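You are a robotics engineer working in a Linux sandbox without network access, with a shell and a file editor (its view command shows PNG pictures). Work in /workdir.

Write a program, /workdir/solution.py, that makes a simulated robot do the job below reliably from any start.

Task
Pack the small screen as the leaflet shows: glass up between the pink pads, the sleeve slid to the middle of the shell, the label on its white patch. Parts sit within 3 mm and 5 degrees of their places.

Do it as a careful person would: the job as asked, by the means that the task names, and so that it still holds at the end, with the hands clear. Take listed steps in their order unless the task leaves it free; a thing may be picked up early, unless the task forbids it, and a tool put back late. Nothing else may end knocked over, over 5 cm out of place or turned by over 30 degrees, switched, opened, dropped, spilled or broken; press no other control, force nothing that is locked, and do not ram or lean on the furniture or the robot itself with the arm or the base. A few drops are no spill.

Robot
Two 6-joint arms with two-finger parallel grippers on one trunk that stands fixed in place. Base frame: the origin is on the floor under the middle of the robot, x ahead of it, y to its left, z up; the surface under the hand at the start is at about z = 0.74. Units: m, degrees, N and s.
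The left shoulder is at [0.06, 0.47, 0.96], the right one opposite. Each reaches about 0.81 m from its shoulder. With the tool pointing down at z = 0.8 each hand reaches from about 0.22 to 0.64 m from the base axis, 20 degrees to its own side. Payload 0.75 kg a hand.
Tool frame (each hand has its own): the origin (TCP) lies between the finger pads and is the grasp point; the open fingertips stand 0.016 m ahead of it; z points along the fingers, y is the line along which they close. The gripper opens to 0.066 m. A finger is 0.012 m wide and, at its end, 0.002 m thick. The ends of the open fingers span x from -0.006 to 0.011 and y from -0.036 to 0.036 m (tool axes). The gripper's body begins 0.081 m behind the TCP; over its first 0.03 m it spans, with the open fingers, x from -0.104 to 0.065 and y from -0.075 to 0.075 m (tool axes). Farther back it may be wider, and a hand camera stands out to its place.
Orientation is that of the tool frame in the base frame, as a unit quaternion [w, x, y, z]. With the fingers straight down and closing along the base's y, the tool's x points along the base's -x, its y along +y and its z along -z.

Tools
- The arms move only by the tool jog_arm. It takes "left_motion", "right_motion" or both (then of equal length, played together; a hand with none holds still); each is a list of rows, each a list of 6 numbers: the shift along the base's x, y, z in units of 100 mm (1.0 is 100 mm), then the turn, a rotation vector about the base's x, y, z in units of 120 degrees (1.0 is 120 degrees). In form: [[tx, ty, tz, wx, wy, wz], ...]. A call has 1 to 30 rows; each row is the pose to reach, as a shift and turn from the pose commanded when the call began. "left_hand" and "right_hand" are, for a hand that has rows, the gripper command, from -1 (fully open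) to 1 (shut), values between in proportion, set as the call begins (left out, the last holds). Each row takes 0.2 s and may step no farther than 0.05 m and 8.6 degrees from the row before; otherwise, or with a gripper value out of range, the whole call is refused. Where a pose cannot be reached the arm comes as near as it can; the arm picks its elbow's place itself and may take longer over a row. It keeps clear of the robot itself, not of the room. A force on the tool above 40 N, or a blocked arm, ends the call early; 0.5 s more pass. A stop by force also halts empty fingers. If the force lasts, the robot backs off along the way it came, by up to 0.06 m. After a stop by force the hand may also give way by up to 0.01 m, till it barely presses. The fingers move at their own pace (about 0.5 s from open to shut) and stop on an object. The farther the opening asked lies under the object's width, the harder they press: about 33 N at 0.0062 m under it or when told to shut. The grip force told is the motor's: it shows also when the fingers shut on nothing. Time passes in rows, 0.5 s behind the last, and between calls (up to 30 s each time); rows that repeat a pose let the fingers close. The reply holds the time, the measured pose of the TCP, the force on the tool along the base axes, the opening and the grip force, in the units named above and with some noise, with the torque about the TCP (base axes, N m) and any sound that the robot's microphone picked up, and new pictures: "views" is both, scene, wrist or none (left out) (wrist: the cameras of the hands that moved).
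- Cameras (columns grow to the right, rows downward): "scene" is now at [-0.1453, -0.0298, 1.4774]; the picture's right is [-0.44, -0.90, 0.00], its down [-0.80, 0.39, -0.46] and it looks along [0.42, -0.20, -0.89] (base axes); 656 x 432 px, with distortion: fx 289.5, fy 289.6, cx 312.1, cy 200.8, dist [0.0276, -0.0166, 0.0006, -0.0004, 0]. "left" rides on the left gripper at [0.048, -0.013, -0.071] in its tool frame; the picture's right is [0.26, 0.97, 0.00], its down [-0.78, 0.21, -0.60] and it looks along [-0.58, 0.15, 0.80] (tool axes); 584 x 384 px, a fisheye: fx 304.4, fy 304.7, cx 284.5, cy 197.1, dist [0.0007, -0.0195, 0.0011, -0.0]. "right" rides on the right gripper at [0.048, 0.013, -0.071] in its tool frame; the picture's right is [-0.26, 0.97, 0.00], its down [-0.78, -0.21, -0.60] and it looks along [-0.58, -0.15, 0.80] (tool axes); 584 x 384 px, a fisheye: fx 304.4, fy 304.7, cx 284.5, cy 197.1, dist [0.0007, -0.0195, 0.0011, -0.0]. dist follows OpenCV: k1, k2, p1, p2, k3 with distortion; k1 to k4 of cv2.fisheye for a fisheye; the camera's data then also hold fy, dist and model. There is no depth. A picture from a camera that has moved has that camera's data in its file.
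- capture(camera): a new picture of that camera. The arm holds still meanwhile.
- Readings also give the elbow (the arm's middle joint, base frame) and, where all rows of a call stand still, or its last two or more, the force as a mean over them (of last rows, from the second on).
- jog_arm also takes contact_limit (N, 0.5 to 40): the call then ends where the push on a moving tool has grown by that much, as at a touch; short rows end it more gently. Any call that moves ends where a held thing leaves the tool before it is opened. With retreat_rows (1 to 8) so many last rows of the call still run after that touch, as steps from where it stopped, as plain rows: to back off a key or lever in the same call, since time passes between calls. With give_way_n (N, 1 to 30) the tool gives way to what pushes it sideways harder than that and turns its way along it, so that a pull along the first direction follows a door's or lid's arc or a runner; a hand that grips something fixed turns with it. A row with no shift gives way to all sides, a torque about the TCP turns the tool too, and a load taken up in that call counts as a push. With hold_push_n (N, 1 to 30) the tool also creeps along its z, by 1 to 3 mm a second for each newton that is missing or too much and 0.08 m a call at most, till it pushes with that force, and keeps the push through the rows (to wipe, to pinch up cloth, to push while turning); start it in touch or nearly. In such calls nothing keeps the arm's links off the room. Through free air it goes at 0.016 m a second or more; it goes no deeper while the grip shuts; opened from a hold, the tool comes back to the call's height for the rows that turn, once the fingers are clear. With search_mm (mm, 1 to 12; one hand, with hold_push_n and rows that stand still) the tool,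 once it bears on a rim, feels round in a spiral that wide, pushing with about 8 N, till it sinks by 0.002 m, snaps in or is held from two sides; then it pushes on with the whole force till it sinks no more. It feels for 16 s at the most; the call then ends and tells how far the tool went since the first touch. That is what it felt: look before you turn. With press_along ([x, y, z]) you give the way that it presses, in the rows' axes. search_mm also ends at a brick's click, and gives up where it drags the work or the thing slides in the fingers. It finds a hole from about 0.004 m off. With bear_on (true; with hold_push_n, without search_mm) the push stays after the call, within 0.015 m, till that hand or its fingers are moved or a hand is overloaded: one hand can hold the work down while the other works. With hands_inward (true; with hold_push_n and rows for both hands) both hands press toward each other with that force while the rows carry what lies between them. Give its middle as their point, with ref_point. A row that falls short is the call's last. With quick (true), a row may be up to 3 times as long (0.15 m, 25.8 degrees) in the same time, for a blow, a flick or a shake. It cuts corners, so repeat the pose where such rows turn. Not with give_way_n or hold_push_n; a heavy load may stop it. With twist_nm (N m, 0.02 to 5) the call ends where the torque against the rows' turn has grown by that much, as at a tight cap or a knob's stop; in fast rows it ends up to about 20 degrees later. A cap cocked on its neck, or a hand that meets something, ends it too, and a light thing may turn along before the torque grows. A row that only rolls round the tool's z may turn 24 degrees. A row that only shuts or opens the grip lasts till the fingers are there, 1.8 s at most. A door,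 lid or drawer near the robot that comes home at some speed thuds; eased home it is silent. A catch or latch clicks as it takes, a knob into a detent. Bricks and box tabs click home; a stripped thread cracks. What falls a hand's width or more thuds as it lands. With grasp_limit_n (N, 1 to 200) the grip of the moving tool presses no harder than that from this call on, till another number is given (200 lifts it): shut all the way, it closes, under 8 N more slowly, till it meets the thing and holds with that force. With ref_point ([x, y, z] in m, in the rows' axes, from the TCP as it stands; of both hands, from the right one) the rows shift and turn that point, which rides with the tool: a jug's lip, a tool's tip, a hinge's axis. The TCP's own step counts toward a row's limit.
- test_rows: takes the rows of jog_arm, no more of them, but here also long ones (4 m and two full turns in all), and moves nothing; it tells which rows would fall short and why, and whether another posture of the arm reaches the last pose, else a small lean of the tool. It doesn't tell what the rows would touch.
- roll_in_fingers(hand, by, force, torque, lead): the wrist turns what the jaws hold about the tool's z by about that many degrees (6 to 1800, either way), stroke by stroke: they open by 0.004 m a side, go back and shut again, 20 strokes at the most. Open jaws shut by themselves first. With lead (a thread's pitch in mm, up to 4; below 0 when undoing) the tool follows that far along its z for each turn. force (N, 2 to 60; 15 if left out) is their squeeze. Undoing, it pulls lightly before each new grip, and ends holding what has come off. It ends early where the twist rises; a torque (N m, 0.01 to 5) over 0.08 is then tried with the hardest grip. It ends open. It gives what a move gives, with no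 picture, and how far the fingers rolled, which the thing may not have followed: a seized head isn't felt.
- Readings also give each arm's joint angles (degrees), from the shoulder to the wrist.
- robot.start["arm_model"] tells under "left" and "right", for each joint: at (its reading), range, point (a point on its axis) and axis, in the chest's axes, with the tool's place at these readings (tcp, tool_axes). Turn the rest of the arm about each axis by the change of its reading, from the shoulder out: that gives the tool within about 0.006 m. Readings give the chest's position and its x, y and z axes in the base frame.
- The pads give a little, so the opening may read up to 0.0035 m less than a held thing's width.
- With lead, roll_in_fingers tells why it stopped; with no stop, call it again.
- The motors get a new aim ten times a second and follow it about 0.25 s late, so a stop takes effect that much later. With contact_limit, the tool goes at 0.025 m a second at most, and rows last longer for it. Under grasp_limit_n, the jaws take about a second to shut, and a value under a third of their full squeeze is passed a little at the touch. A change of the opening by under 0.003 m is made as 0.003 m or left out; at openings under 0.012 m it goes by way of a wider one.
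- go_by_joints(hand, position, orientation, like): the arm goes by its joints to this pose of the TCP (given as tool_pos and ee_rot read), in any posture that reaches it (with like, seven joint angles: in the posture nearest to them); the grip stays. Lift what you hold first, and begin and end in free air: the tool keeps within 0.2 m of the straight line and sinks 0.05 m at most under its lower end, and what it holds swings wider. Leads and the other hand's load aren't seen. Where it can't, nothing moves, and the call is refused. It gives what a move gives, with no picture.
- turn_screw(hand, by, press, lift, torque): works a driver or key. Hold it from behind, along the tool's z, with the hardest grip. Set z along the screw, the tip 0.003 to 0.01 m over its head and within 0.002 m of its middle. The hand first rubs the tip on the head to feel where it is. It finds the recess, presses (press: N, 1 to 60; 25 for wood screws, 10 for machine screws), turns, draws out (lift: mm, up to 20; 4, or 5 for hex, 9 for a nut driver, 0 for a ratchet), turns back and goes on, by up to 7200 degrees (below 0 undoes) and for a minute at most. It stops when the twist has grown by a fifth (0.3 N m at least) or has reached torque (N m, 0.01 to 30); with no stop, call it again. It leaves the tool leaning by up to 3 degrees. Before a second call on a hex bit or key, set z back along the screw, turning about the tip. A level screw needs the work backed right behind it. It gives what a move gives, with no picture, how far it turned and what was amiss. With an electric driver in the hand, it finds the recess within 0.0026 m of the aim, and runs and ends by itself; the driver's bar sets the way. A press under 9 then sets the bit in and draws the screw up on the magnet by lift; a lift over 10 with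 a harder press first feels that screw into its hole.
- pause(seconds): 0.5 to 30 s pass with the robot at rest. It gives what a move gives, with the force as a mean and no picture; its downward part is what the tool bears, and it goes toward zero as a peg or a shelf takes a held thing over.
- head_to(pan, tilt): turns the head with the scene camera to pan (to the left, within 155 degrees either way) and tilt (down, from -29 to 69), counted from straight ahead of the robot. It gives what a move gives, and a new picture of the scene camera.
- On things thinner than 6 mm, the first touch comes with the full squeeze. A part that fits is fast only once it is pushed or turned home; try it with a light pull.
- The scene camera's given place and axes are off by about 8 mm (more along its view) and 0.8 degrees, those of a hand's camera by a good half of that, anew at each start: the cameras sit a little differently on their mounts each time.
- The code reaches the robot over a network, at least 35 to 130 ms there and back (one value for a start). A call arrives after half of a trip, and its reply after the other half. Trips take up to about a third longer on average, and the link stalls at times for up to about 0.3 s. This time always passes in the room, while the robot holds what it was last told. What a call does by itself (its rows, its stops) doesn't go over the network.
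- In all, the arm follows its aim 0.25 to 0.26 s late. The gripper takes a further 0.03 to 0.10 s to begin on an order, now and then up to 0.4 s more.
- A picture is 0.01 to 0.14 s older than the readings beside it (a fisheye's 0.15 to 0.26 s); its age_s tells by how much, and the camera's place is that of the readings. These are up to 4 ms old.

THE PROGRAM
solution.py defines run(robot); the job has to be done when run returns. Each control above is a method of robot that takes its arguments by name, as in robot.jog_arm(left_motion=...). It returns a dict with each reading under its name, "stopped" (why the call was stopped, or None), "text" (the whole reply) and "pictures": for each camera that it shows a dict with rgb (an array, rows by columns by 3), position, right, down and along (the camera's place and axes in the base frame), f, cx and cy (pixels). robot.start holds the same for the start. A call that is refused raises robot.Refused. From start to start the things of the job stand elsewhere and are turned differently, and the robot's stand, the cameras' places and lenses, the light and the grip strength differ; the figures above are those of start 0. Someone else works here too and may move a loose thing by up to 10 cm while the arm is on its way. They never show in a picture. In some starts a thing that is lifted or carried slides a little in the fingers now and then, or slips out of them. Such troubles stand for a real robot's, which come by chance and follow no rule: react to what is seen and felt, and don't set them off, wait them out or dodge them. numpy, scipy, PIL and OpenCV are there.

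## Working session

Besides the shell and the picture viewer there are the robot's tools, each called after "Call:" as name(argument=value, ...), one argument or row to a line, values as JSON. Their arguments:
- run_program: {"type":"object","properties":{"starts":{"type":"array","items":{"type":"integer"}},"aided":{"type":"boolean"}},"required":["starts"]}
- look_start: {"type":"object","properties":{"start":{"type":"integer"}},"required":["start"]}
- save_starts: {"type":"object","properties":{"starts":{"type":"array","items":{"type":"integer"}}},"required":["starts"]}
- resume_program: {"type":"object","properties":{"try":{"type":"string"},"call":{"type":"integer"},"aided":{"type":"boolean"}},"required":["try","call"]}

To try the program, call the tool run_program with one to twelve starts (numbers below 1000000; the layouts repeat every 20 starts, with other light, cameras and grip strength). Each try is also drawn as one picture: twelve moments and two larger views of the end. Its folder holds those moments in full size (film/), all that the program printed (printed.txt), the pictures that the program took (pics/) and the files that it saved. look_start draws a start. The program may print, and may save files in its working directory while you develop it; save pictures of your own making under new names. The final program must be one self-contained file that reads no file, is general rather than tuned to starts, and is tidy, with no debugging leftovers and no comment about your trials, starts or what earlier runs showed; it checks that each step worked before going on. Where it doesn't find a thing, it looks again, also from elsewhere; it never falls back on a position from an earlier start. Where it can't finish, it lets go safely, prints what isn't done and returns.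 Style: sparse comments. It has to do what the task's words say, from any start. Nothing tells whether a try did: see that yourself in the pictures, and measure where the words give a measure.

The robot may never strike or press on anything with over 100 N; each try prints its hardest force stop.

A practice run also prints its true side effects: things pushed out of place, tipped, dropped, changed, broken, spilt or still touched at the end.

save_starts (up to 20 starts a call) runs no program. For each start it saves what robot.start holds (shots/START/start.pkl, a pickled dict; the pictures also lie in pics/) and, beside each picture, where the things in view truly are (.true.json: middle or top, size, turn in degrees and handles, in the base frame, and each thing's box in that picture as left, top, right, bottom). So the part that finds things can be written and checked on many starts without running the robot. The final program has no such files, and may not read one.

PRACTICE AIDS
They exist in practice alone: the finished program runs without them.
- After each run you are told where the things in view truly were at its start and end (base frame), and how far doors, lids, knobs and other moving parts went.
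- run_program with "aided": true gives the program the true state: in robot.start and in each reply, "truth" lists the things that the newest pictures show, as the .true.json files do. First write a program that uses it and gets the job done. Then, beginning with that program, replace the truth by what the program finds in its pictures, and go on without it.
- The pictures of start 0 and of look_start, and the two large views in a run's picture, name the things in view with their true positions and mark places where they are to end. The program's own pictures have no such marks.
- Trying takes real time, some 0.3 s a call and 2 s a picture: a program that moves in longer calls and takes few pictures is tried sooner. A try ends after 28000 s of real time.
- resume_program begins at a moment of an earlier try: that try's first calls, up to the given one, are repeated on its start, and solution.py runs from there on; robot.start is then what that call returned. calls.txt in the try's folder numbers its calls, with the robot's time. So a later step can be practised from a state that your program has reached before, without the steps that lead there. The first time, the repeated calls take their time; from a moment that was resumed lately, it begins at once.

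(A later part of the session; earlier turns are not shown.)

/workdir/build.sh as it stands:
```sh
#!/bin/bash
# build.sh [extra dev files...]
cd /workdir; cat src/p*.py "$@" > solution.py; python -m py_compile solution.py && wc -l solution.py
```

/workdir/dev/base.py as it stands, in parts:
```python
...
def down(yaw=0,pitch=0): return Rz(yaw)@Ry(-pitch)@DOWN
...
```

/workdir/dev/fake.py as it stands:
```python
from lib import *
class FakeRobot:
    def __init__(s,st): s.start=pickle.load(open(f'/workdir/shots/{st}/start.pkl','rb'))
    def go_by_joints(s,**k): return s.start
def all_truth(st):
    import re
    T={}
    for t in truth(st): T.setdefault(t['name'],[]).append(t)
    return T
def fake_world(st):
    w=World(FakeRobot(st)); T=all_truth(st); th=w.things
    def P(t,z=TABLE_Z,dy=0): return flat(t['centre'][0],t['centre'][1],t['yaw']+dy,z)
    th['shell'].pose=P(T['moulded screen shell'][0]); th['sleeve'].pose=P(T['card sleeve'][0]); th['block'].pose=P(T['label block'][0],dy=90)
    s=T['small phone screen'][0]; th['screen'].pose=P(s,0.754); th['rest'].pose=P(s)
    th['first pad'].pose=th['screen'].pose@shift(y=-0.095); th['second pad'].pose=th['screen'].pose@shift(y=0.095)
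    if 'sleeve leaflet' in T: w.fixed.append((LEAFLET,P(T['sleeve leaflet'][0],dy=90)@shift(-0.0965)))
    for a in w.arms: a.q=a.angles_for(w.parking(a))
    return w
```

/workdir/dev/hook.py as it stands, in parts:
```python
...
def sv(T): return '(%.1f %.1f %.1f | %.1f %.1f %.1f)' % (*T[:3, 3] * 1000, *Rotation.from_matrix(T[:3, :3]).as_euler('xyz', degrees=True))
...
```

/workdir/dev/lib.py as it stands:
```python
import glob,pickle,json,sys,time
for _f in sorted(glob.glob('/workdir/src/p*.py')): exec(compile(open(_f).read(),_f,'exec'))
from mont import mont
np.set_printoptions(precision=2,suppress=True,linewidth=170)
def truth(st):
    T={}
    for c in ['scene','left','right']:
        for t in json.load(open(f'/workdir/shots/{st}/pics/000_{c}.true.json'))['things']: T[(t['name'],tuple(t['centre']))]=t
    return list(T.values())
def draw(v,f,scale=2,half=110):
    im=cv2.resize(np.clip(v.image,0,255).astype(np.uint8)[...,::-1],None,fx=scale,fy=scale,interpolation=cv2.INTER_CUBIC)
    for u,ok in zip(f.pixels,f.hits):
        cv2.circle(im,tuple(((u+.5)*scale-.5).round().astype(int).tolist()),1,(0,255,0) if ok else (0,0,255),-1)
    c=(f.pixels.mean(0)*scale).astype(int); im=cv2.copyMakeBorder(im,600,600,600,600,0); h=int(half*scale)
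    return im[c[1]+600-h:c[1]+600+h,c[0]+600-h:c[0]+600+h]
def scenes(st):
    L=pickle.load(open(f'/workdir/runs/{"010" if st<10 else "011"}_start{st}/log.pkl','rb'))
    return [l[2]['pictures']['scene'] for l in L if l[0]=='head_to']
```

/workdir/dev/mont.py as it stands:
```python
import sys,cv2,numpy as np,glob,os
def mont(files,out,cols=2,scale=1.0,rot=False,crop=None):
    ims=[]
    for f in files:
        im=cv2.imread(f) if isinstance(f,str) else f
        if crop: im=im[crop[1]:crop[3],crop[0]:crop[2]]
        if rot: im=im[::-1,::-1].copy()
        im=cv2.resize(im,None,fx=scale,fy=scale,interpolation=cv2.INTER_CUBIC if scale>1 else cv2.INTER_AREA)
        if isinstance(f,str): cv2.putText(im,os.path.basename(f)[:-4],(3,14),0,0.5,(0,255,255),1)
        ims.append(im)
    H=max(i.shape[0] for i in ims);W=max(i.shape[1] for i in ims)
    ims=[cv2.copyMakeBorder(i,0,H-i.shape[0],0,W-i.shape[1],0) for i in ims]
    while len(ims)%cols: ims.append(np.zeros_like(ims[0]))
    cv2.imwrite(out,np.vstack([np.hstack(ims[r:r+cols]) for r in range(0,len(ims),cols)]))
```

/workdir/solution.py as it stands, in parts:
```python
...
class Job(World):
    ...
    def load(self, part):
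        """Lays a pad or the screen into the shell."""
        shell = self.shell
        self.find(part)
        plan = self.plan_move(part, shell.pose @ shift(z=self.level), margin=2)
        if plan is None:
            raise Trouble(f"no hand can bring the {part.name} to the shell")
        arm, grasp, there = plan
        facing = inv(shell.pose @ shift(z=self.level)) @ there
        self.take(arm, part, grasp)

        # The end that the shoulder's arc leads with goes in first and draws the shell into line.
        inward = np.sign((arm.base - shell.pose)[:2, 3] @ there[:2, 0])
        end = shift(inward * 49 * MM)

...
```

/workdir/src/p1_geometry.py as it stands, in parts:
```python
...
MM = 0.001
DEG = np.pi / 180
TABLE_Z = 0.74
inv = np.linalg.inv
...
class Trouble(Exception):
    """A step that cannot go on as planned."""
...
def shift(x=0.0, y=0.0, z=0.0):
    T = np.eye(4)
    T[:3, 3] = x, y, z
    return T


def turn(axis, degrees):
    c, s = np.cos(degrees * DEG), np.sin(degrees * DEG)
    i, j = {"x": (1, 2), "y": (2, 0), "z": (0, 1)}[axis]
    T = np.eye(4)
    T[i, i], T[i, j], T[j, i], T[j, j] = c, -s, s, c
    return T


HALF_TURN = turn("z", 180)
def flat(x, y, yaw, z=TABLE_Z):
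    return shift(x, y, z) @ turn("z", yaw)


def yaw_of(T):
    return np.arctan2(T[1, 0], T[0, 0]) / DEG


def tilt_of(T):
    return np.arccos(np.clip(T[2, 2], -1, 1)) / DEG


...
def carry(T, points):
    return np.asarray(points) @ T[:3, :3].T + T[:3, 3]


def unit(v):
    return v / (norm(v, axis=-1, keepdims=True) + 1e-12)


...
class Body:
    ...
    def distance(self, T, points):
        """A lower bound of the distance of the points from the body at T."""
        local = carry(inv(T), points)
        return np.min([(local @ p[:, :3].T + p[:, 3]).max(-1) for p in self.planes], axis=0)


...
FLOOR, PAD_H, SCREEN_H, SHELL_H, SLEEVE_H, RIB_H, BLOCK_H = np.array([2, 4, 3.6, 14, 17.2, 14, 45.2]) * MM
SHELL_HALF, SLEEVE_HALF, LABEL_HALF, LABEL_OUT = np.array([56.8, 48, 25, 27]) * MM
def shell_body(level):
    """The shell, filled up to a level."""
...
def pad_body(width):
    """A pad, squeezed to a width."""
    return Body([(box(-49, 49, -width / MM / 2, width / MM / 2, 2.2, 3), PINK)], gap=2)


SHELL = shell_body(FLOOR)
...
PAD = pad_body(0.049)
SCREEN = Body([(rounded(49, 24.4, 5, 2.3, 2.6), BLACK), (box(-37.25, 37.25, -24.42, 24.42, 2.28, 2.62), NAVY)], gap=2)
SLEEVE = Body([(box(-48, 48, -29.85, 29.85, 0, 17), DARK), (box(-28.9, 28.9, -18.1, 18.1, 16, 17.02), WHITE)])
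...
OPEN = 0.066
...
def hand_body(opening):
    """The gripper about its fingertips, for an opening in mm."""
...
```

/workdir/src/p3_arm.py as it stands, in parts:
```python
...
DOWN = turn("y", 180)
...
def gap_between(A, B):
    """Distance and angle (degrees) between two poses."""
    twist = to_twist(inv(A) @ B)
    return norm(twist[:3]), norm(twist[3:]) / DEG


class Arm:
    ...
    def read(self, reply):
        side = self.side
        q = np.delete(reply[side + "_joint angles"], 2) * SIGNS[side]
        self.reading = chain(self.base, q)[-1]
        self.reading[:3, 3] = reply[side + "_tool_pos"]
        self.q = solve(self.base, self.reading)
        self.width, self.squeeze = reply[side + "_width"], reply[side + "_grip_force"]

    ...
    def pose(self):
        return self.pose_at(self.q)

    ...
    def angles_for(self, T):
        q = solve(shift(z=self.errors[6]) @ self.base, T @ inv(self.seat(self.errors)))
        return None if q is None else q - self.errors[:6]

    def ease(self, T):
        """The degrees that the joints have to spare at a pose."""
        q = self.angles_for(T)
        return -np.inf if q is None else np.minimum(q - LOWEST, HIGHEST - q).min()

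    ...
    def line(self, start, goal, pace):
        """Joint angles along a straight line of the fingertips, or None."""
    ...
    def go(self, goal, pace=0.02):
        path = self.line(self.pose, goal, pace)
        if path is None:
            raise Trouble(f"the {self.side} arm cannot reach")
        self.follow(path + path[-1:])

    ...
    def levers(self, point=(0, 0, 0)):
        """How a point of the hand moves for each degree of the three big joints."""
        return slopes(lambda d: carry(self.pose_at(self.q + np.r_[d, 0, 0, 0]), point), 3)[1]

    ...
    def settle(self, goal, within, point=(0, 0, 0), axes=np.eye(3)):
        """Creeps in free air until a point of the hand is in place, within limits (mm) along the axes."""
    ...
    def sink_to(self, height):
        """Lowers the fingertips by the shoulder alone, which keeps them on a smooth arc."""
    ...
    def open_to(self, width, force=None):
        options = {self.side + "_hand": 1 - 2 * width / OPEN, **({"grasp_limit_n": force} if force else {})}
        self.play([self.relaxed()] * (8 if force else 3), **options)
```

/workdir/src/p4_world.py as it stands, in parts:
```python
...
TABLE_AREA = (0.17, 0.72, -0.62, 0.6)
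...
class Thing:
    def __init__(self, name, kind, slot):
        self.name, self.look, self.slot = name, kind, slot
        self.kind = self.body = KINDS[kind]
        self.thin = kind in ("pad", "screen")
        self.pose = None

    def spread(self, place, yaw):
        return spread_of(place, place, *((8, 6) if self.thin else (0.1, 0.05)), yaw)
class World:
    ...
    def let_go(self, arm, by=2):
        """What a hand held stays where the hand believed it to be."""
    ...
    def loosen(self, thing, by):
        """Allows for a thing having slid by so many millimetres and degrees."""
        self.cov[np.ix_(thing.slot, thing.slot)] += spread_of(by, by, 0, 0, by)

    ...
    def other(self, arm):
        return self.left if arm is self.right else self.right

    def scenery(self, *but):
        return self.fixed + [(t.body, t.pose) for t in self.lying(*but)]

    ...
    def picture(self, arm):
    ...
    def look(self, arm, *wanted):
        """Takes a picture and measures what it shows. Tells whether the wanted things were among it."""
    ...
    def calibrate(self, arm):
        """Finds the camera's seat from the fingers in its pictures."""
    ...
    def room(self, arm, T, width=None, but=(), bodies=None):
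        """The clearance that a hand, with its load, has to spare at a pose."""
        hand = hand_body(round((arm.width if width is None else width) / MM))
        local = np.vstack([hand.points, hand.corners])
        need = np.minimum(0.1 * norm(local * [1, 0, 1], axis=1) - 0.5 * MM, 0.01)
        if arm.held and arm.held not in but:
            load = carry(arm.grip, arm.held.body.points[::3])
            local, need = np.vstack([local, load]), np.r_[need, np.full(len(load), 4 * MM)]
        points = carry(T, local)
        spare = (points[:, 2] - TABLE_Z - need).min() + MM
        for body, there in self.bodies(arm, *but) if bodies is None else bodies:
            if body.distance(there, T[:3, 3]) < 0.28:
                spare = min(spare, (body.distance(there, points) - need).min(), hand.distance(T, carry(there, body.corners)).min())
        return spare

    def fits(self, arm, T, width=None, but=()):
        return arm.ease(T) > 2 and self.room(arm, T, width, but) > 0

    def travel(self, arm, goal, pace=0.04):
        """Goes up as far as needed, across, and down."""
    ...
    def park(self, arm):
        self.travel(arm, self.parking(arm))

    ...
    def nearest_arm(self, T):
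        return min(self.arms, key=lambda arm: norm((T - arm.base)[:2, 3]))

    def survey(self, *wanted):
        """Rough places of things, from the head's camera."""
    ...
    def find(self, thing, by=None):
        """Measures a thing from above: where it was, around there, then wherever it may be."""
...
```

```bash
cd /workdir; cp src/p5_task.py dev/p5_old.txt; cat > src/p5_task.py <<'E'


# ---------------------------------------------------------------- handling

# For gripping a thing by its long sides: its width, the squeeze, the fingertips' height, places along it.
GRIPS = {PAD: (0.044, 3, -1.2 * MM, (3,)), SCREEN: (0.049, 10, -1.2 * MM, (3,)),
         SHELL: (0.056, 10, 4 * MM, (26, -26)), SLEEVE: (0.059, 6, 4 * MM, (10, -20))}


def side_grasp(along, height, lean, flip=0):
    """A pose of the fingertips on a thing; along counts toward the camera, as does a positive lean."""
    return turn("z", flip) @ shift(-along * MM, 0, height + 4 * MM * abs(np.sin(lean * DEG))) @ turn("y", -lean) @ DOWN


def side_grasps(thing):
    _, _, height, places = GRIPS[thing.kind]
    height = max(height, TABLE_Z + 0.3 * MM - thing.pose[2, 3])
    return [side_grasp(along, height, lean, flip)
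            for along in places for lean in (0, 10, -10, 20, -20, 30, -30) for flip in (0, 180)]


class Handler(World):
    """Picking things up and setting them down."""

    def suits(self, arm, T, width, but, margin=3):
        """Whether a hand has reach and room at a pose, and reach above it."""
        return (min(arm.ease(T), arm.ease(shift(z=0.03) @ T)) > margin
                and self.room(arm, T, width, bodies=self.scenery(*but)) > 0)

    def plan_move(self, thing, goal, but=(), arms=None):
        """An arm, a grasp and a goal (the one given or its half turn) that suit both ends of a move."""
        for arm, grasp in itertools.product(arms or sorted(self.arms, key=lambda a: a is not self.nearest_arm(thing.pose)),
                                            side_grasps(thing)):
            if self.suits(arm, thing.pose @ grasp, OPEN, (thing,)):
                for there in (goal, goal @ HALF_TURN):
                    if self.suits(arm, there @ grasp, OPEN, (thing, *but)):
                        return arm, grasp, there
        return None

    def confirm(self, arm, thing):
        """Measures a thing again, which has to be about where it was."""
        before = thing.pose
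        if not self.look(arm, thing) or (gap_between(before, thing.pose) > np.array([0.015, 12])).any():
            raise Trouble(f"the {thing.name} is not where it was")

    @staticmethod
    def descend(arm, goal, within):
        """Comes down to a pose, the last of the way on the shoulder's arc."""
        way = arm.levers()[:, 1]
        above = shift(*way * 3 * MM / way[2]) @ goal
        arm.go(above, 0.006)
        arm.settle(above, (within, within, 2), axes=np.c_[np.eye(3)[:, :2], unit(way)])
        arm.sink_to(goal[2, 3])

    def clasp(self, arm, thing, grasp):
        width, force = GRIPS[thing.kind][:2]
        arm.open_to(OPEN)
        for height in (0.05, 0.025):
            self.travel(arm, shift(z=height) @ thing.pose @ grasp)
            self.confirm(arm, thing)
        self.descend(arm, thing.pose @ grasp, 1.5)
        arm.open_to(0, force)
        if abs(arm.width - width) > 5 * MM:
            raise Trouble(f"the {thing.name} is not between the fingers")

    def take(self, arm, thing, grasp):
        self.park(self.other(arm))
        self.clasp(arm, thing, grasp)
        seat = inv(thing.pose) @ arm.pose
        seat[1, 3] = 0
        arm.held, arm.grip, thing.home = thing, inv(seat), thing.pose
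        if thing.kind is PAD:
            thing.body = pad_body(arm.width)

    def release(self, arm, width):
        self.let_go(arm)
        arm.open_to(width)
        arm.go(shift(z=0.03) @ arm.pose, 0.008)

    def set_down(self, arm, goal):
        thing = arm.held
        self.travel(arm, shift(z=0.012) @ goal @ inv(arm.grip), 0.025)
        self.look(arm, thing)
        self.descend(arm, shift(z=0.3 * MM) @ goal @ inv(arm.grip), 1)
        self.release(arm, OPEN)

    def move(self, thing, goal):
        """Carries a thing to a place on the table."""
        plan = self.plan_move(thing, goal)
        if plan is None:
            raise Trouble(f"no hand can move the {thing.name}")
        arm, grasp, goal = plan
        self.take(arm, thing, grasp)
        self.set_down(arm, goal)
        self.confirm(arm, thing)

    def clear_hands(self):
        """Puts back what the hands still hold, and lifts them clear."""
        for arm in self.arms:
            if arm.held and arm.held.kind in GRIPS and arm.width > GRIPS[arm.held.kind][0] - 5 * MM:
                self.set_down(arm, arm.held.home)
            elif arm.held and arm.held.kind in GRIPS:
                self.let_go(arm, 50)
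            if not arm.held:
                arm.open_to(OPEN)
            if arm.pose[2, 3] < TABLE_Z + 0.04:
                arm.go(shift(z=0.04) @ arm.pose, 0.008)
E
cat > src/p6_job.py <<'E'


# ---------------------------------------------------------------- the job

POCKET_HALF, DIP = 49.8 * MM, 4
LANE = shift(SHELL_HALF + SLEEVE_HALF + 0.012)
PUSH_WIDTH = 0.026
PINCHED = 11 * MM


def pinch(slope, swing, flip):
    """The fingers' pose on a strip that leaves them along x, sloping down; they come at it from aside by swing."""
    return turn("y", 90 + slope) @ turn("x", swing) @ turn("z", flip)


class Job(Handler):
    def __init__(self, robot):
        super().__init__(robot)
        self.rest, self.block, first, second, screen, self.shell, self.sleeve, self.label = self.things.values()
        self.parts, self.level = [first, screen, second], FLOOR

    def get_ready(self):
        for arm in self.arms:
            self.calibrate(arm)
        self.survey(self.rest, self.block, *self.parts, self.shell, self.sleeve)
        for arm in self.arms:
            self.find(self.shell, arm)
        for thing in (self.sleeve, self.block, self.rest):
            self.find(thing)

    # ------------------------------------------------------------ where to work

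    def is_free(self, T, half, *but):
        """Whether a strip of table as wide as the open fingers is free."""
        points = carry(T, np.mgrid[-half:half:9j, -0.04:0.04:5j, 0.003:0.003:1j].reshape(3, -1).T)
        return points[:, 0].min() > TABLE_AREA[0] and all(body.distance(there, points).min() > 0.012
                                                          for body, there in self.scenery(*but))

    def facing(self, T):
        """The pose, or its half turn, that points from the left arm toward the right."""
        return T if T[1, 0] < 0 else T @ HALF_TURN

    def can_work_at(self, spot):
        lane = spot @ LANE
        return (self.is_free(spot, SHELL_HALF + 0.01, self.shell) and self.is_free(lane, SHELL_HALF, self.shell, self.sleeve)
                and self.suits(self.left, spot @ side_grasp(3, FLOOR + MM, DIP), OPEN, (self.shell,))
                and self.plan_slide(lane, self.left, LANE[0, 3]) is not None
                and self.plan_move(self.sleeve, lane, (self.shell,)) is not None)

    def arrange(self):
        """Brings the shell to where both hands can work on it, in line with the left arm."""
        def bearing(x, y):
            return np.arctan2(y - self.left.base[1, 3], x - self.left.base[0, 3]) / DEG

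        self.find(self.shell)
        here = self.facing(self.shell.pose)
        if abs(yaw_of(here) - bearing(*here[:2, 3])) < 25 and self.can_work_at(here):
            return
        spots = sorted(itertools.product(np.arange(0.24, 0.45, 0.02), np.arange(-0.13, 0.16, 0.02), (0, -10, 10, -20)),
                       key=lambda s: np.hypot(s[0] - 0.28, s[1] - 0.01) + 0.004 * abs(s[2]))
        for x, y, swing in spots:
            spot = flat(x, y, bearing(x, y) + swing)
            if self.can_work_at(spot) and self.plan_move(self.shell, spot):
                return self.move(self.shell, spot)
        raise Trouble("there is no room to work in")

    # ------------------------------------------------------------ pads and screen

    def is_seated(self, part):
        x, y, z = (inv(self.shell.pose) @ part.pose)[:3, 3]
        note('seat', sv(inv(self.shell.pose @ shift(z=self.level)) @ part.pose))
        return np.hypot(x, y) < 2.5 * MM and abs(z - self.level) < 1.8 * MM and tilt_of(part.pose) < 2

    def insert(self, arm, part, there):
        """The end that leads on the shoulder's arc goes in first and draws the shell into line."""
        shell = self.shell
        facing = inv(shell.pose @ shift(z=self.level)) @ there
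        inward = np.sign((arm.base - there)[:2, 3] @ there[:2, 0])
        end = shift(inward * 49 * MM)

        def over(height, inside):
            low_end = shell.pose @ facing @ shift(inward * (POCKET_HALF - inside), 0, SHELL_H + height)
            return low_end @ turn("y", inward * DIP) @ inv(end) @ inv(arm.grip)

        for height, inside in ((0.012, -0.03), (0.006, -0.01)):
            self.travel(arm, over(height, inside), 0.025)
            if not self.look(arm, part, shell):
                raise Trouble(f"the {part.name} and the shell are not both in view")
        point = (arm.grip @ end)[:3, 3]
        way = arm.levers(point)[:, 1]
        gate = shift(*way * 2 * MM / way[2]) @ over(0, 1.8 * MM)
        arm.go(gate, 0.005)
        arm.settle(gate, (0.7, 0.25, 1), point, np.c_[shell.pose[:3, :2], unit(way)])
        note('gate', sv(inv(shell.pose @ facing) @ arm.pose @ arm.grip @ end))
        arm.sink_to(TABLE_Z + self.level + 1.2 * MM)
        note('down', sv(inv(shell.pose @ facing) @ arm.pose @ arm.grip))
        self.loosen(shell, 3)
        self.release(arm, 0.06)

    def load(self, part):
        """Lays a pad or the screen into the shell."""
        self.find(self.shell, self.left)
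        self.find(part)
        if not self.is_seated(part):
            plan = self.plan_move(part, self.shell.pose @ shift(z=self.level), (self.shell,), self.arms)
            if plan is None:
                raise Trouble(f"no hand can bring the {part.name} to the shell")
            arm, grasp, there = plan
            self.take(arm, part, grasp)
            self.insert(arm, part, there)
            if not (self.look(arm, part, self.shell) and self.is_seated(part)):
                raise Trouble(f"the {part.name} does not lie in the shell")
        self.level += SCREEN_H if part.kind is SCREEN else PAD_H
        part.pose, self.shell.body, self.shell.look = None, shell_body(self.level), "loaded"

    # ------------------------------------------------------------ sleeve

    def plan_slide(self, lane, pusher, distance):
        """How one hand holds the sleeve while the other pushes the shell along the lane's x into it."""
        holder, both = self.other(pusher), (self.shell, self.sleeve)
        for lean, (along, back, flip) in itertools.product((35, 45, 25), ((-22, -20, 0), (-22, -30, 0), (22, 35, 180))):
            hold = side_grasp(along, 4 * MM, back, flip)
            push = side_grasp(-SHELL_HALF / MM - 5.5 * np.cos(lean * DEG), 3.2 * MM, -lean, 180)
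            if (self.suits(holder, lane @ hold, OPEN, both)
                    and all(self.suits(pusher, lane @ shift(-d) @ push, PUSH_WIDTH, both) for d in (0, distance + 0.01))
                    and self.room(pusher, lane @ push, PUSH_WIDTH, bodies=[(hand_body(66), lane @ hold)]) > 3 * MM):
                return hold, push
        return None

    def slide(self):
        shell, sleeve = self.shell, self.sleeve
        self.find(sleeve)
        self.arrange()
        self.move(sleeve, self.facing(shell.pose) @ LANE)
        pusher, holder = self.left, self.right
        lane = self.facing(sleeve.pose)
        hold, push = self.plan_slide(lane, pusher, LANE[0, 3])
        self.clasp(holder, sleeve, inv(sleeve.pose) @ lane @ hold)
        self.loosen(sleeve, 1)
        pusher.open_to(PUSH_WIDTH)
        self.travel(pusher, shift(z=0.05) @ self.facing(shell.pose) @ shift(0.03) @ push)
        self.look(pusher, shell, sleeve)
        start = self.facing(shell.pose) @ shift(-6 * MM) @ push
        note('lane', sv(inv(self.facing(sleeve.pose)) @ self.facing(shell.pose)))
        self.travel(pusher, shift(z=0.02) @ start)
        self.look(pusher, shell)
        self.descend(pusher, self.facing(shell.pose) @ shift(-6 * MM) @ push, 1)
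        for d in (105, 90, 70, 45, 25, 10, 4, 0):
            goal = self.facing(sleeve.pose) @ shift(-d * MM) @ push
            pusher.go(goal, 0.004)
            shell.pose = self.facing(sleeve.pose) @ shift((inv(self.facing(sleeve.pose)) @ pusher.pose @ inv(push))[0, 3])
            note('push', d, sv(inv(self.facing(sleeve.pose)) @ pusher.pose @ inv(push)), 'holder', sv(holder.pose), holder.width)
            self.loosen(shell, 1)
            self.look(pusher, sleeve)
        holder.picture()
        pusher.go(self.facing(sleeve.pose) @ shift(-0.01, 0, 0.03) @ push)
        self.park(pusher)
        holder.open_to(OPEN)
        holder.go(shift(z=0.04) @ holder.pose)
        self.find(sleeve)

    def attempt(self, step, *args):
        """Does a step, and begins it anew when it goes wrong."""
        for _ in range(4):
            try:
                return step(*args)
            except Trouble as trouble:
                note('TROUBLE', trouble)
                self.clear_hands()
        return step(*args)
E
python - <<'E'
p='/workdir/src/p4_world.py'; s=open(p).read()
s=s.replace("        self.pose = None\n\n    def spread","        self.pose = self.home = None\n\n    def spread")
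s=s.replace("        spare = (points[:, 2] - TABLE_Z - need).min() + MM\n","        spare = min((points[:, 2] - TABLE_Z - need).min() + 1.5 * MM, 0.66 - np.abs(points[:, 1]).max())\n")
s=s.replace('''    def fits(self, arm, T, width=None, but=()):
        return arm.ease(T) > 2 and self.room(arm, T, width, but) > 0

''','')
open(p,'w').write(s)
E
cat > dev/x3.py <<'E'


def run(robot):
    w=Job(robot)
    w.get_ready()
    w.attempt(w.arrange)
    for p in w.parts: w.attempt(w.load,p)
    w.slide()
E
./build.sh dev/x3.py dev/hook.py
cd dev; cat > r2.py <<'E'
from fake import *
import fake
fake.World=Job
def note(*a): pass
for st in range(20):
    w=fake_world(st); w.find=lambda *a:None; out=[]
    w.move=lambda t,g: out.append((g,w.plan_move(t,g)))
    t=time.time()
    try: w.arrange()
    except Trouble as e: print(st,e); continue
    if not out: print(st,'stays',w.shell.pose[:2,3]); continue
    g,(a,gr,th)=out[0]; w.shell.pose=th
    h,p=w.plan_slide(g@LANE,w.left,LANE[0,3])
    print(st,g[:2,3],round(yaw_of(g)),a.side,'lean %.0f %.0f'%(180-tilt_of(h),180-tilt_of(p)),[w.plan_move(q,th@shift(z=FLOOR),(w.shell,),w.arms) is not None for q in w.parts],'%.1fs'%(time.time()-t))
E
python r2.py
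```

```text
1317 solution.py
0 [0.28 0.01] -84 right lean 20 35 [True, True, True] 0.5s
1 [ 0.26 -0.03] -88 right lean 20 35 [True, True, True] 0.3s
2 [0.28 0.01] -84 right lean 20 35 [True, True, True] 0.5s
3 [0.28 0.01] -84 right lean 20 35 [True, True, True] 0.5s
4 [0.3  0.03] -81 right lean 20 35 [True, True, True] 0.4s
5 [0.28 0.01] -84 right lean 20 35 [True, True, True] 0.5s
6 [ 0.28 -0.07] -78 right lean 20 25 [True, True, True] 0.2s
7 [0.34 0.05] -76 left lean 20 35 [True, True, True] 0.7s
8 [0.28 0.01] -84 left lean 20 35 [True, True, True] 0.4s
9 [0.28 0.01] -84 right lean 20 35 [True, True, True] 0.6s
10 [ 0.3  -0.05] -75 right lean 20 25 [True, True, True] 0.4s
11 there is no room to work in
12 [ 0.28 -0.01] -85 right lean 20 35 [True, True, True] 0.3s
13 [ 0.3  -0.05] -75 right lean 20 25 [True, True, True] 0.4s
14 [0.4  0.01] -64 left lean 20 25 [True, True, True] 0.1s
15 [ 0.28 -0.07] -78 right lean 20 25 [True, True, True] 0.1s
16 [ 0.26 -0.01] -87 right lean 20 35 [True, True, True] 0.2s
17 [0.28 0.01] -84 right lean 20 35 [True, True, True] 0.6s
18 [0.28 0.01] -84 right lean 20 35 [True, True, True] 0.4s
19 [ 0.26 -0.01] -87 right lean 20 35 [True, True, True] 0.2s
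```

```bash
cd /workdir/dev; cat > r3.py <<'E'
from fake import *
import fake
fake.World=Job
w=fake_world(9)
for t in w.things.values():
    if t not in (w.shell,): t.pose=None
w.fixed=w.fixed[:1]; both=(w.shell,w.sleeve)
for x,y,sw in ((0.28,0.01,0),(0.28,0.01,-10),(0.28,0.01,-20),(0.33,0.03,0),(0.36,0.05,0),(0.28,-0.05,0)):
    b=np.arctan2(y-0.47,x-0.06)/DEG; lane=flat(x,y,b+sw)@LANE; print(x,y,sw,lane[:2,3])
    for along,back,flip in ((-22,-20,0),(-22,-30,0),(22,35,180)):
        T=lane@side_grasp(along,4*MM,back,flip); print('  hold',back,w.right.angles_for(T),'%.1f'%(w.room(w.right,T,OPEN,bodies=w.scenery(*both))*1000))
    for lean in (35,45,25):
        push=side_grasp(-SHELL_HALF/MM-5.5*np.cos(lean*DEG),3.2*MM,-lean,180)
        print('  push',lean,[w.left.angles_for(lane@shift(-d)@push) for d in (0,0.127)],'%.1f'%(w.room(w.left,lane@push,PUSH_WIDTH,bodies=w.scenery(*both))*1000))
E
python r3.py
```

```text
0.28 0.01 0 [ 0.33 -0.1 ]
  hold -20 [ 42.36  35.56 102.46  30.53  40.13  83.54] 4.7
  hold -30 [ 37.89  36.78 104.47  46.79  42.08  65.85] 4.4
  hold 35 [  36.54   37.44  104.87   53.65   44.36 -120.85] 4.3
  push 35 [array([-64.45,  41.21,  97.86,   0.07,   5.93, 179.93]), array([-64.46,  28.3 , 128.68, 179.95,  11.98,   0.03])] 3.5
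  push 45 [array([-64.45,  41.63, 104.45, 179.95,  11.08,   0.04]), array([-64.46,  31.27, 133.74, 179.97,  30.  ,   0.01])] -5.9
  push 25 [array([-64.45,  42.89,  89.12,   0.01,  22.99, 179.98]), array([-64.46,  27.79, 121.95,   0.07,   5.26, 179.92])] 3.7
0.28 0.01 -10 [ 0.31 -0.1 ]
  hold -20 [ 44.41  31.39 111.3   34.35  32.06  90.3 ] 4.7
  hold -30 [ 39.87  32.19 114.77  56.67  33.05  65.66] 4.4
  hold 35 [  38.47   32.77  115.59   65.61   35.46 -123.6 ] 4.3
  push 35 [array([ -62.85,   41.36,   97.52,  -44.97,    9.39, -125.88]), array([ -58.23,   28.7 ,  127.61, -137.58,   13.73,  -28.2 ])] 3.5
  push 45 [array([ -62.07,   41.82,  103.97, -138.93,   13.33,  -31.49]), array([ -56.7 ,   31.62,  132.46, -154.6 ,   30.15,   -9.58])] -5.9
  push 25 [array([ -63.62,   42.98,   88.93,  -11.29,   23.89, -159.83]), array([ -59.69,   28.17,  121.1 ,  -43.87,    8.93, -123.05])] 3.7
0.28 0.01 -20 [ 0.29 -0.11]
  hold -20 [ 47.77  27.97 118.66  37.95  24.33  98.59] 4.7
  hold -30 [ 43.5   28.46 123.46  70.92  24.66  62.83] 4.4
  hold 35 [  42.14   29.    124.69   82.97   27.65 -129.9 ] 4.3
  push 35 [array([ -61.32,   41.82,   96.5 ,  -56.21,   15.72, -105.53]), array([ -52.65,   29.91,  124.48, -105.81,   18.3 ,  -46.47])] 3.5
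  push 45 [array([ -59.83,   42.41,  102.55, -112.23,   18.55,  -48.73]), array([ -49.93,   32.73,  128.74, -129.28,   31.17,  -20.36])] -5.9
  push 25 [array([ -62.83,   43.25,   88.35,  -20.48,   26.42, -141.76]), array([ -55.32,   29.28,  118.58,  -50.51,   15.45, -103.75])] 3.7
0.33 0.03 0 [ 0.39 -0.07]
  hold -20 [39.55 45.78 81.12 25.1  52.96 82.77] 4.7
  hold -30 [35.66 47.15 82.07 37.58 54.87 70.88] 4.4
  hold 35 [  34.51   47.82   82.14   43.26   56.71 -113.69] 4.3
  push 35 [array([-58.48,  42.  ,  96.11,   0.05,   6.89, 179.94]), array([-58.48,  28.83, 127.28, 179.95,  11.11,   0.03])] 3.5
  push 45 [array([-58.48,  42.3 , 102.81, 179.95,  10.11,   0.04]), array([-58.48,  31.64, 132.4 , 179.98,  29.04,   0.01])] -5.9
  push 25 [array([-58.48,  43.8 ,  87.2 ,   0.01,  24.  , 179.98]), array([-58.48,  28.43, 120.5 ,   0.06,   6.07, 179.93])] 3.7
0.36 0.05 0 [ 0.43 -0.05]
  hold -20 [39.   55.1  61.95 22.42 63.54 83.27] 4.7
  hold -30 [35.46 56.67 62.11 33.36 65.39 74.58] 4.4
  hold 35 [  34.42   57.4    61.91   38.55   66.97 -108.68] 4.3
  push 35 [array([-54.47,  41.98,  96.14,   0.05,   6.88, 179.94]), array([-54.48,  28.82, 127.31, 179.96,  11.13,   0.03])] 3.5
  push 45 [array([-54.47,  42.29, 102.84, 179.96,  10.13,   0.04]), array([-54.48,  31.63, 132.42, 179.98,  29.06,   0.01])] -5.9
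  push 25 [array([-54.47,  43.78,  87.23,   0.01,  23.98, 179.98]), array([-54.48,  28.42, 120.52,   0.05,   6.06, 179.93])] 3.7
0.28 -0.05 0 [ 0.33 -0.16]
  hold -20 [ 36.05  29.92 114.45  34.52  36.    74.84] 4.7
  hold -30 [ 30.95  31.78 115.72  50.61  39.84  56.16] 4.4
  hold 35 [  29.42   32.64  115.89   56.84   42.9  -130.36] 4.3
  push 35 [array([-67.08,  48.66,  81.55,   0.02,  14.8 , 179.97]), array([-67.08,  33.26, 116.21, 179.89,   4.47,   0.09])] 3.5
  push 45 [array([-67.08,  48.  ,  89.38, 179.81,   2.38,   0.18]), array([-67.08,  35.01, 121.81, 179.97,  21.83,   0.02])] -5.9
  push 25 [array([-67.08,  51.66,  70.78,   0.01,  32.56, 179.98]), array([-67.08,  33.68, 108.85,   0.03,  12.47, 179.96])] 3.7
```

```bash
cd /workdir; python - <<'E'
p='/workdir/src/p6_job.py'; s=open(p).read()
old=s[s.index("        for lean, (along, back, flip)"):s.index("            if (self.suits(holder")]
s=s.replace(old,'''        holds = [side_grasp(22 * np.sign(lean), 4 * MM, lean, 180 * (lean > 0)) for lean in (-20, -30, -40, 35, 45)]
        pushes = [side_grasp(SHELL_HALF / MM + 5.5, 3.5 * MM, lean) for lean in (20, 10, 0, 30)]
        pushes += [side_grasp(-SHELL_HALF / MM - 4.5, 3.5 * MM, lean, 180) for lean in (-25, -15, -35)]
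        for push, hold in itertools.product(pushes, holds):
''')
open(p,'w').write(s)
E
cd dev; python r2.py; cd ..; ./build.sh dev/x3.py dev/hook.py
```

```text
0 [ 0.3  -0.03] -64 right lean 20 20 [True, True, True] 0.9s
1 [ 0.26 -0.03] -88 right lean 20 20 [True, True, True] 1.1s
2 [0.32 0.01] -61 right lean 20 20 [True, True, True] 0.7s
3 [0.32 0.01] -61 right lean 20 20 [True, True, True] 0.7s
4 [0.32 0.01] -60 right lean 20 20 [True, True, True] 0.3s
5 [0.32 0.01] -61 right lean 20 20 [True, True, True] 0.8s
6 [ 0.3  -0.07] -66 right lean 20 20 [True, True, True] 0.2s
7 [0.3  0.07] -69 left lean 30 15 [True, True, True] 1.8s
8 [0.34 0.03] -58 left lean 20 20 [True, True, True] 1.3s
9 [0.3  0.01] -72 right lean 20 20 [True, True, True] 1.3s
10 [ 0.3  -0.03] -64 right lean 20 20 [True, True, True] 0.1s
11 there is no room to work in
12 [ 0.3  -0.03] -64 right lean 20 20 [True, True, True] 0.1s
13 [ 0.3  -0.03] -64 right lean 20 20 [True, True, True] 0.1s
14 [0.4  0.01] -64 left lean 20 20 [True, True, True] 0.1s
15 [ 0.3  -0.07] -66 right lean 20 20 [True, True, True] 0.2s
16 [0.26 0.01] -87 right lean 20 20 [True, True, True] 0.6s
17 [0.32 0.01] -61 right lean 20 20 [True, True, True] 0.8s
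18 [0.32 0.01] -61 right lean 20 20 [True, True, True] 0.6s
19 [0.26 0.01] -87 right lean 20 20 [True, True, True] 0.5s
1318 solution.py
```

Call:
run_program(
  starts=[12,2],
)

```text
start 12: the program ran to its end; ended at 306 s after 206 calls; force stops 0; side effects: pack pad is still touched; picture: runs/022_start12/film.png
truly, at the start (base frame, m): moulded screen shell middle [0.382, -0.034, 0.747], turned 167.0 degrees; foam pad middle [0.336, 0.126, 0.756], turned 3.0 degrees; small phone screen middle [0.33, 0.221, 0.756], turned 3.0 degrees; foam pad middle [0.325, 0.316, 0.756], turned 3.0 degrees; card sleeve middle [0.43, -0.217, 0.749], turned -169.0 degrees; sleeve label middle [0.53, -0.309, 0.785], turned -34.0 degrees; label block middle [0.552, -0.324, 0.762], turned -124.0 degrees; ribbed pad rest middle [0.33, 0.221, 0.747], turned -87.0 degrees; sleeve leaflet middle [0.631, 0.078, 0.873], turned -70.0 degrees
truly, at the end (base frame, m): moulded screen shell middle [0.301, -0.03, 0.747], turned -64.0 degrees; foam pad middle [0.289, -0.002, 0.773], turned -64.0 degrees; small phone screen middle [0.33, 0.221, 0.756], turned 3.0 degrees; foam pad middle [0.325, 0.316, 0.756], turned 3.0 degrees; card sleeve middle [0.43, -0.217, 0.749], turned -169.0 degrees; sleeve label middle [0.53, -0.309, 0.785], turned -34.0 degrees; ribbed pad rest middle [0.33, 0.221, 0.747], turned -87.0 degrees; sleeve leaflet middle [0.631, 0.078, 0.873], turned -70.0 degrees; label block middle [0.552, -0.324, 0.762], turned -124.0 degrees
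Traceback (most recent call last):
  File "solution.py", line 1316, in run
    try: _run(REC)
         ~~~~^^^^^
  File "solution.py", line 1251, in run
    for p in w.parts: w.attempt(w.load,p)
                      ~~~~~~~~~^^^^^^^^^^
  File "solution.py", line 1244, in attempt
    return step(*args)
  File "solution.py", line 1183, in load
    self.insert(arm, part, there)
    ~~~~~~~~~~~^^^^^^^^^^^^^^^^^^
  File "solution.py", line 1161, in insert
    raise Trouble(f"the {part.name} and the shell are not both in view")
<run_path>.Trouble: the first pad and the shell are not both in view

start 2: the program ran to its end; ended at 140 s after 81 calls; force stops 0; side effects: none; picture: runs/022_start2/film.png
truly, at the start (base frame, m): moulded screen shell middle [0.364, -0.063, 0.747], turned -175.0 degrees; foam pad middle [0.393, 0.128, 0.756], turned -22.0 degrees; small phone screen middle [0.427, 0.216, 0.756], turned -22.0 degrees; foam pad middle [0.462, 0.305, 0.756], turned -22.0 degrees; card sleeve middle [0.43, -0.239, 0.749], turned -26.0 degrees; sleeve label middle [0.416, -0.428, 0.785], turned 11.0 degrees; label block middle [0.442, -0.423, 0.762], turned -79.0 degrees; ribbed pad rest middle [0.427, 0.216, 0.747], turned -112.0 degrees; sleeve leaflet middle [0.689, -0.028, 0.873], turned -86.0 degrees
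truly, at the end (base frame, m): moulded screen shell middle [0.317, 0.007, 0.747], turned 121.0 degrees; foam pad middle [0.309, 0.042, 0.756], turned 107.0 degrees; small phone screen middle [0.427, 0.216, 0.756], turned -22.0 degrees; foam pad middle [0.462, 0.305, 0.756], turned -22.0 degrees; card sleeve middle [0.43, -0.239, 0.749], turned -26.0 degrees; sleeve label middle [0.416, -0.428, 0.785], turned 11.0 degrees; ribbed pad rest middle [0.427, 0.216, 0.747], turned -112.0 degrees; label block middle [0.442, -0.423, 0.762], turned -79.0 degrees; sleeve leaflet middle [0.689, -0.028, 0.873], turned -86.0 degrees
travel(arm, shift(z=0.012) @ goal @ inv(arm.grip), 0.025)
    ~~~~~~~~~~~^^^^^^^^^^^^^^^^^^^^^^^^^^^^^^^^^^^^^^^^^^^^^^^^^^^
  File "solution.py", line 908, in travel
    arm.go(T, pace)
    ~~~~~~^^^^^^^^^
  File "solution.py", line 623, in go
    self.follow(path + path[-1:])
    ~~~~~~~~~~~^^^^^^^^^^^^^^^^^^
  File "solution.py", line 602, in follow
    self.play(commands[i:i + 20], **options)
    ~~~~~~~~~^^^^^^^^^^^^^^^^^^^^^^^^^^^^^^^
  File "solution.py", line 589, in play
    raise Trouble(f"the {self.side} arm was stopped: {stopped}")
<run_path>.Trouble: the left arm was stopped: stopped in row 10 (left hand): the held thing left the tool; the commanded pose is now the measured one
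```

```bash
cd /workdir; grep -v '^\[[0-9]*\] look.* ok ' runs/022_start2/notes.txt | sed -n '24,48p' | cut -c1-170; echo; grep -v '^\[[0-9]*\] look.* ok ' runs/022_start12/notes.txt | grep -E 'load|TROU|sink|open l 0|MISS|settle' | cut -c1-150|head -40; cd dev; python show.py 022_start2 68-81 s=1.1 c=2
```

```text
[52]     open r 66.0 -> 65.9 f 0.1 moved [-0.17  0.59 -1.65]
[54]     r shell      q 0.95 n 135 d 136 chi   5.1 inn (-1.0 1.0 -1.1 | 0.6 0.7 -0.1) (320.3 9.1 740.0 | 0.0 0.0 -60.2)
[58]     l shell      q 0.91 n 129 d 214 chi   1.1 inn (-1.2 -1.1 0.1 | -0.1 0.4 -0.0) (319.0 9.3 740.0 | 0.0 0.0 -60.2)
[60]     l rest       q 0.88 n 125 d 258 chi   8.2 inn (-4.1 -0.3 1.5 | -0.6 -1.1 -0.2) (426.4 217.5 740.0 | -0.0 0.0 158.8)
[60]     l shell      q 0.93 n  44 d 226 chi   1.9 inn (-3.2 -0.1 4.3 | -1.6 -0.6 -0.7) (317.6 8.4 740.0 | 0.0 0.0 -59.2)
[60]     l first pad  q 1.00 n 180 d 207 chi   1.0 inn (12.7 -6.7 3.9 | -0.4 -0.7 2.9) (393.8 128.6 753.8 | -0.4 -0.6 158.9)
[60] seat (-64.5 126.9 11.8 | -0.4 -0.6 -141.9)
[62]     open l 66.0 -> 65.6 f 0.1 moved [-0.85  0.9   0.41]
[66]     l rest       q 1.00 n  49 d 175 chi   1.8 inn (-3.2 -0.7 2.2 | -1.6 -1.3 -0.7) (427.9 217.1 740.0 | -0.0 0.0 158.8)
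[66]     l shell      q 0.89 n  65 d 224 chi   7.2 inn (0.9 1.5 0.1 | -0.3 0.6 0.4) (318.4 8.0 740.0 | -0.0 0.0 -59.4)
[66]     l first pad  q 1.00 n 177 d 142 chi   5.9 inn (0.9 0.5 0.1 | 0.1 0.4 -0.3) (394.5 128.4 754.4 | -0.2 -0.3 158.4)
[69]     l rest       q 0.92 n  48 d 157 chi   0.7 inn (-1.4 0.5 0.8 | -0.5 -0.7 -0.5) (428.9 217.0 740.0 | -0.0 0.0 158.6)
[69]     l shell      q 0.96 n  48 d 211 chi   5.2 inn (-3.9 6.5 4.3 | 2.0 -1.0 1.7) (318.5 8.1 740.0 | -0.0 0.0 -59.4)
[69]     l first pad  q 1.00 n 166 d 123 chi   2.7 inn (0.4 0.2 -0.2 | 0.0 0.1 -0.1) (394.1 128.7 754.4 | -0.2 -0.3 158.4)
[73]     settle l 3 off (0.4 0.1 0.2 | 0.0 0.1 0.1)
[74]     sink l 1 off 0.3 moved (-1.4 -0.2 2.5 | 0.2 -0.5 -0.1)
[75]     open l 0.0 -> 44.0 f 3.4 moved [ 0.71 -0.62  1.31]
[80]     load first pad q 0.96 n 136 inn (0.8 0.1 -0.1 | 0.3 0.2 0.1) grip (-4.8 -0.1 0.5 | -179.5 0.4 179.9)
[80] look left ['first pad', 'shell'] MISSING q 0.45 n 29 (300.4 38.4 770.3 | -179.9 4.2 120.9) dq [-0.95 -0.1  -0.05  1.33 -1.3   2.86] z -1.1
[80] TROUBLE the first pad and the shell are not both in view
[81] Traceback (most recent call last):
  File "solution.py", line 1240, in attempt
    return step(*args)
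  File "solution.py", line 1183, in load
    self.insert(arm, part, there)

[50]     settle r 2 off (-0.4 -0.4 1.1 | 0.3 0.2 -0.2)
[53]     sink r 3 off -1.2 moved (-0.2 -0.4 3.1 | 0.1 -0.2 0.1)
[60]     load shell q 0.85 n 121 inn (-1.6 0.2 -0.2 | -0.2 0.0 0.2) grip (-23.9 -0.1 2.9 | -179.8 0.1 179.9)
[63]     settle r 2 off (0.3 -0.3 -0.4 | 0.2 -0.1 -0.0)
[66]     sink r 3 off 0.2 moved (-0.3 0.6 3.2 | -0.3 -0.0 -0.1)
[83]     settle l 0 off (0.7 0.2 -0.5 | 0.1 -0.2 -0.0)
[85]     sink l 2 off -1.8 moved (0.5 0.6 5.4 | -0.2 0.1 0.2)
[86]     open l 0.0 -> 44.1 f 2.4 moved [ 0.87 -0.13  0.38]
[89]     load first pad q 1.00 n 130 inn (-0.1 0.1 -3.7 | -0.0 1.3 -0.2) grip (-2.4 -0.1 1.0 | 179.9 1.6 -180.0)
[91]     load first pad q 1.00 n 130 inn (-0.0 -0.0 0.1 | -0.2 0.0 0.0) grip (-2.4 -0.1 0.9 | 179.8 1.6 180.0)
[91] look left ['first pad', 'shell'] MISSING q 0.89 n 19 (296.0 -16.3 766.4 | 179.9 5.6 116.0) dq [-0.26  0.19 -0.12  1.51  1.22 -0.12] z -0.4
[91] TROUBLE the first pad and the shell are not both in view
[93]     load first pad q 1.00 n 129 inn (-0.1 -0.1 0.1 | 0.1 0.1 -0.0) grip (-2.3 -0.0 0.8 | 179.9 1.7 -180.0)
[96]     settle l 2 off (-0.3 -0.0 0.9 | 0.3 -0.3 -0.2)
[99]     sink l 3 off -0.2 moved (0.1 0.1 2.3 | 0.1 -0.1 0.1)
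[114]     settle l 0 off (-1.1 -2.0 -1.7 | 0.5 -0.4 -0.1)
[115]     sink l 1 off -2.6 moved (1.9 2.4 7.2 | -0.7 0.5 0.0)
[116]     open l 0.0 -> 44.1 f 6.9 moved [-0.45 -0.13  0.3 ]
[119]     load first pad q 0.89 n 127 inn (-0.4 0.0 -4.4 | -0.6 0.0 -0.3) grip (-3.0 -0.1 0.9 | 179.2 -0.3 -179.5)
[121]     load first pad q 0.89 n 127 inn (-0.1 -0.0 -0.0 | 0.1 -0.1 -0.1) grip (-3.0 -0.0 0.9 | 179.2 -0.3 -179.5)
[121] look left ['first pad', 'shell'] MISSING q 0.89 n 19 (294.8 -15.4 766.1 | 179.3 3.8 116.9) dq [-0.21  0.33 -0.52  1.37  1.74 -0.61] z -1.0
[121] TROUBLE the first pad and the shell are not both in view
[123]     load first pad q 0.85 n 129 inn (0.0 0.4 -0.1 | 0.5 -0.1 0.7) grip (-3.0 -0.4 1.0 | 179.8 -0.4 179.8)
[126]     settle l 2 off (0.6 0.5 0.2 | -0.2 -0.1 0.2)
[128]     sink l 2 off -0.0 moved (-0.1 -0.1 2.8 | -0.1 -0.0 -0.0)
[143]     settle l 1 off (-0.1 -1.3 -0.0 | 0.4 -0.3 -0.0)
[145]     sink l 2 off -1.4 moved (-0.1 0.7 4.4 | -0.2 0.1 -0.0)
[146]     open l 0.0 -> 43.8 f 2.7 moved [ 0.87 -0.59  0.29]
[149]     load first pad q 1.00 n 122 inn (0.5 0.1 0.3 | -0.0 -0.3 -0.1) grip (-1.8 -0.1 -2.5 | -179.9 0.1 180.0)
[149] look left ['first pad', 'shell'] MISSING q 0.82 n 17 (287.2 0.7 768.5 | -179.7 4.5 116.9) dq [-0.2   0.28 -0.45  1.34  1.78 -0.71] z -1.0
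[149] TROUBLE the first pad and the shell are not both in view
[151]     load first pad q 1.00 n 123 inn (-0.1 -0.1 0.1 | -0.1 0.1 -0.0) grip (-1.7 -0.0 -2.6 | -180.0 0.2 180.0)
[155]     settle l 3 off (0.1 0.1 1.1 | -0.1 -0.1 -0.1)
[158]     sink l 3 off -0.0 moved (-0.5 -0.1 1.9 | -0.0 0.0 -0.1)
[175]     settle l 0 off (-1.0 -1.0 -0.6 | 0.2 -0.2 -0.1)
[177]     sink l 2 off -0.6 moved (0.9 1.1 4.2 | -0.3 0.2 0.0)
[178]     open l 0.0 -> 43.9 f 2.8 moved [ 2.3  -2.3   1.54]
[181]     load first pad q 0.99 n 126 inn (2.6 0.1 0.0 | -0.1 -0.6 -0.0) grip (-2.7 -0.1 -0.3 | -179.8 -0.3 -180.0)
[181] look left ['first pad', 'shell'] MISSING q 0.82 n 17 (285.7 -0.1 770.7 | -179.6 4.2 117.4) dq [-0.17  0.3  -0.52  1.31  1.84 -0.73] z -1.1
[181] TROUBLE the first pad and the shell are not both in view
[69, 80]
```

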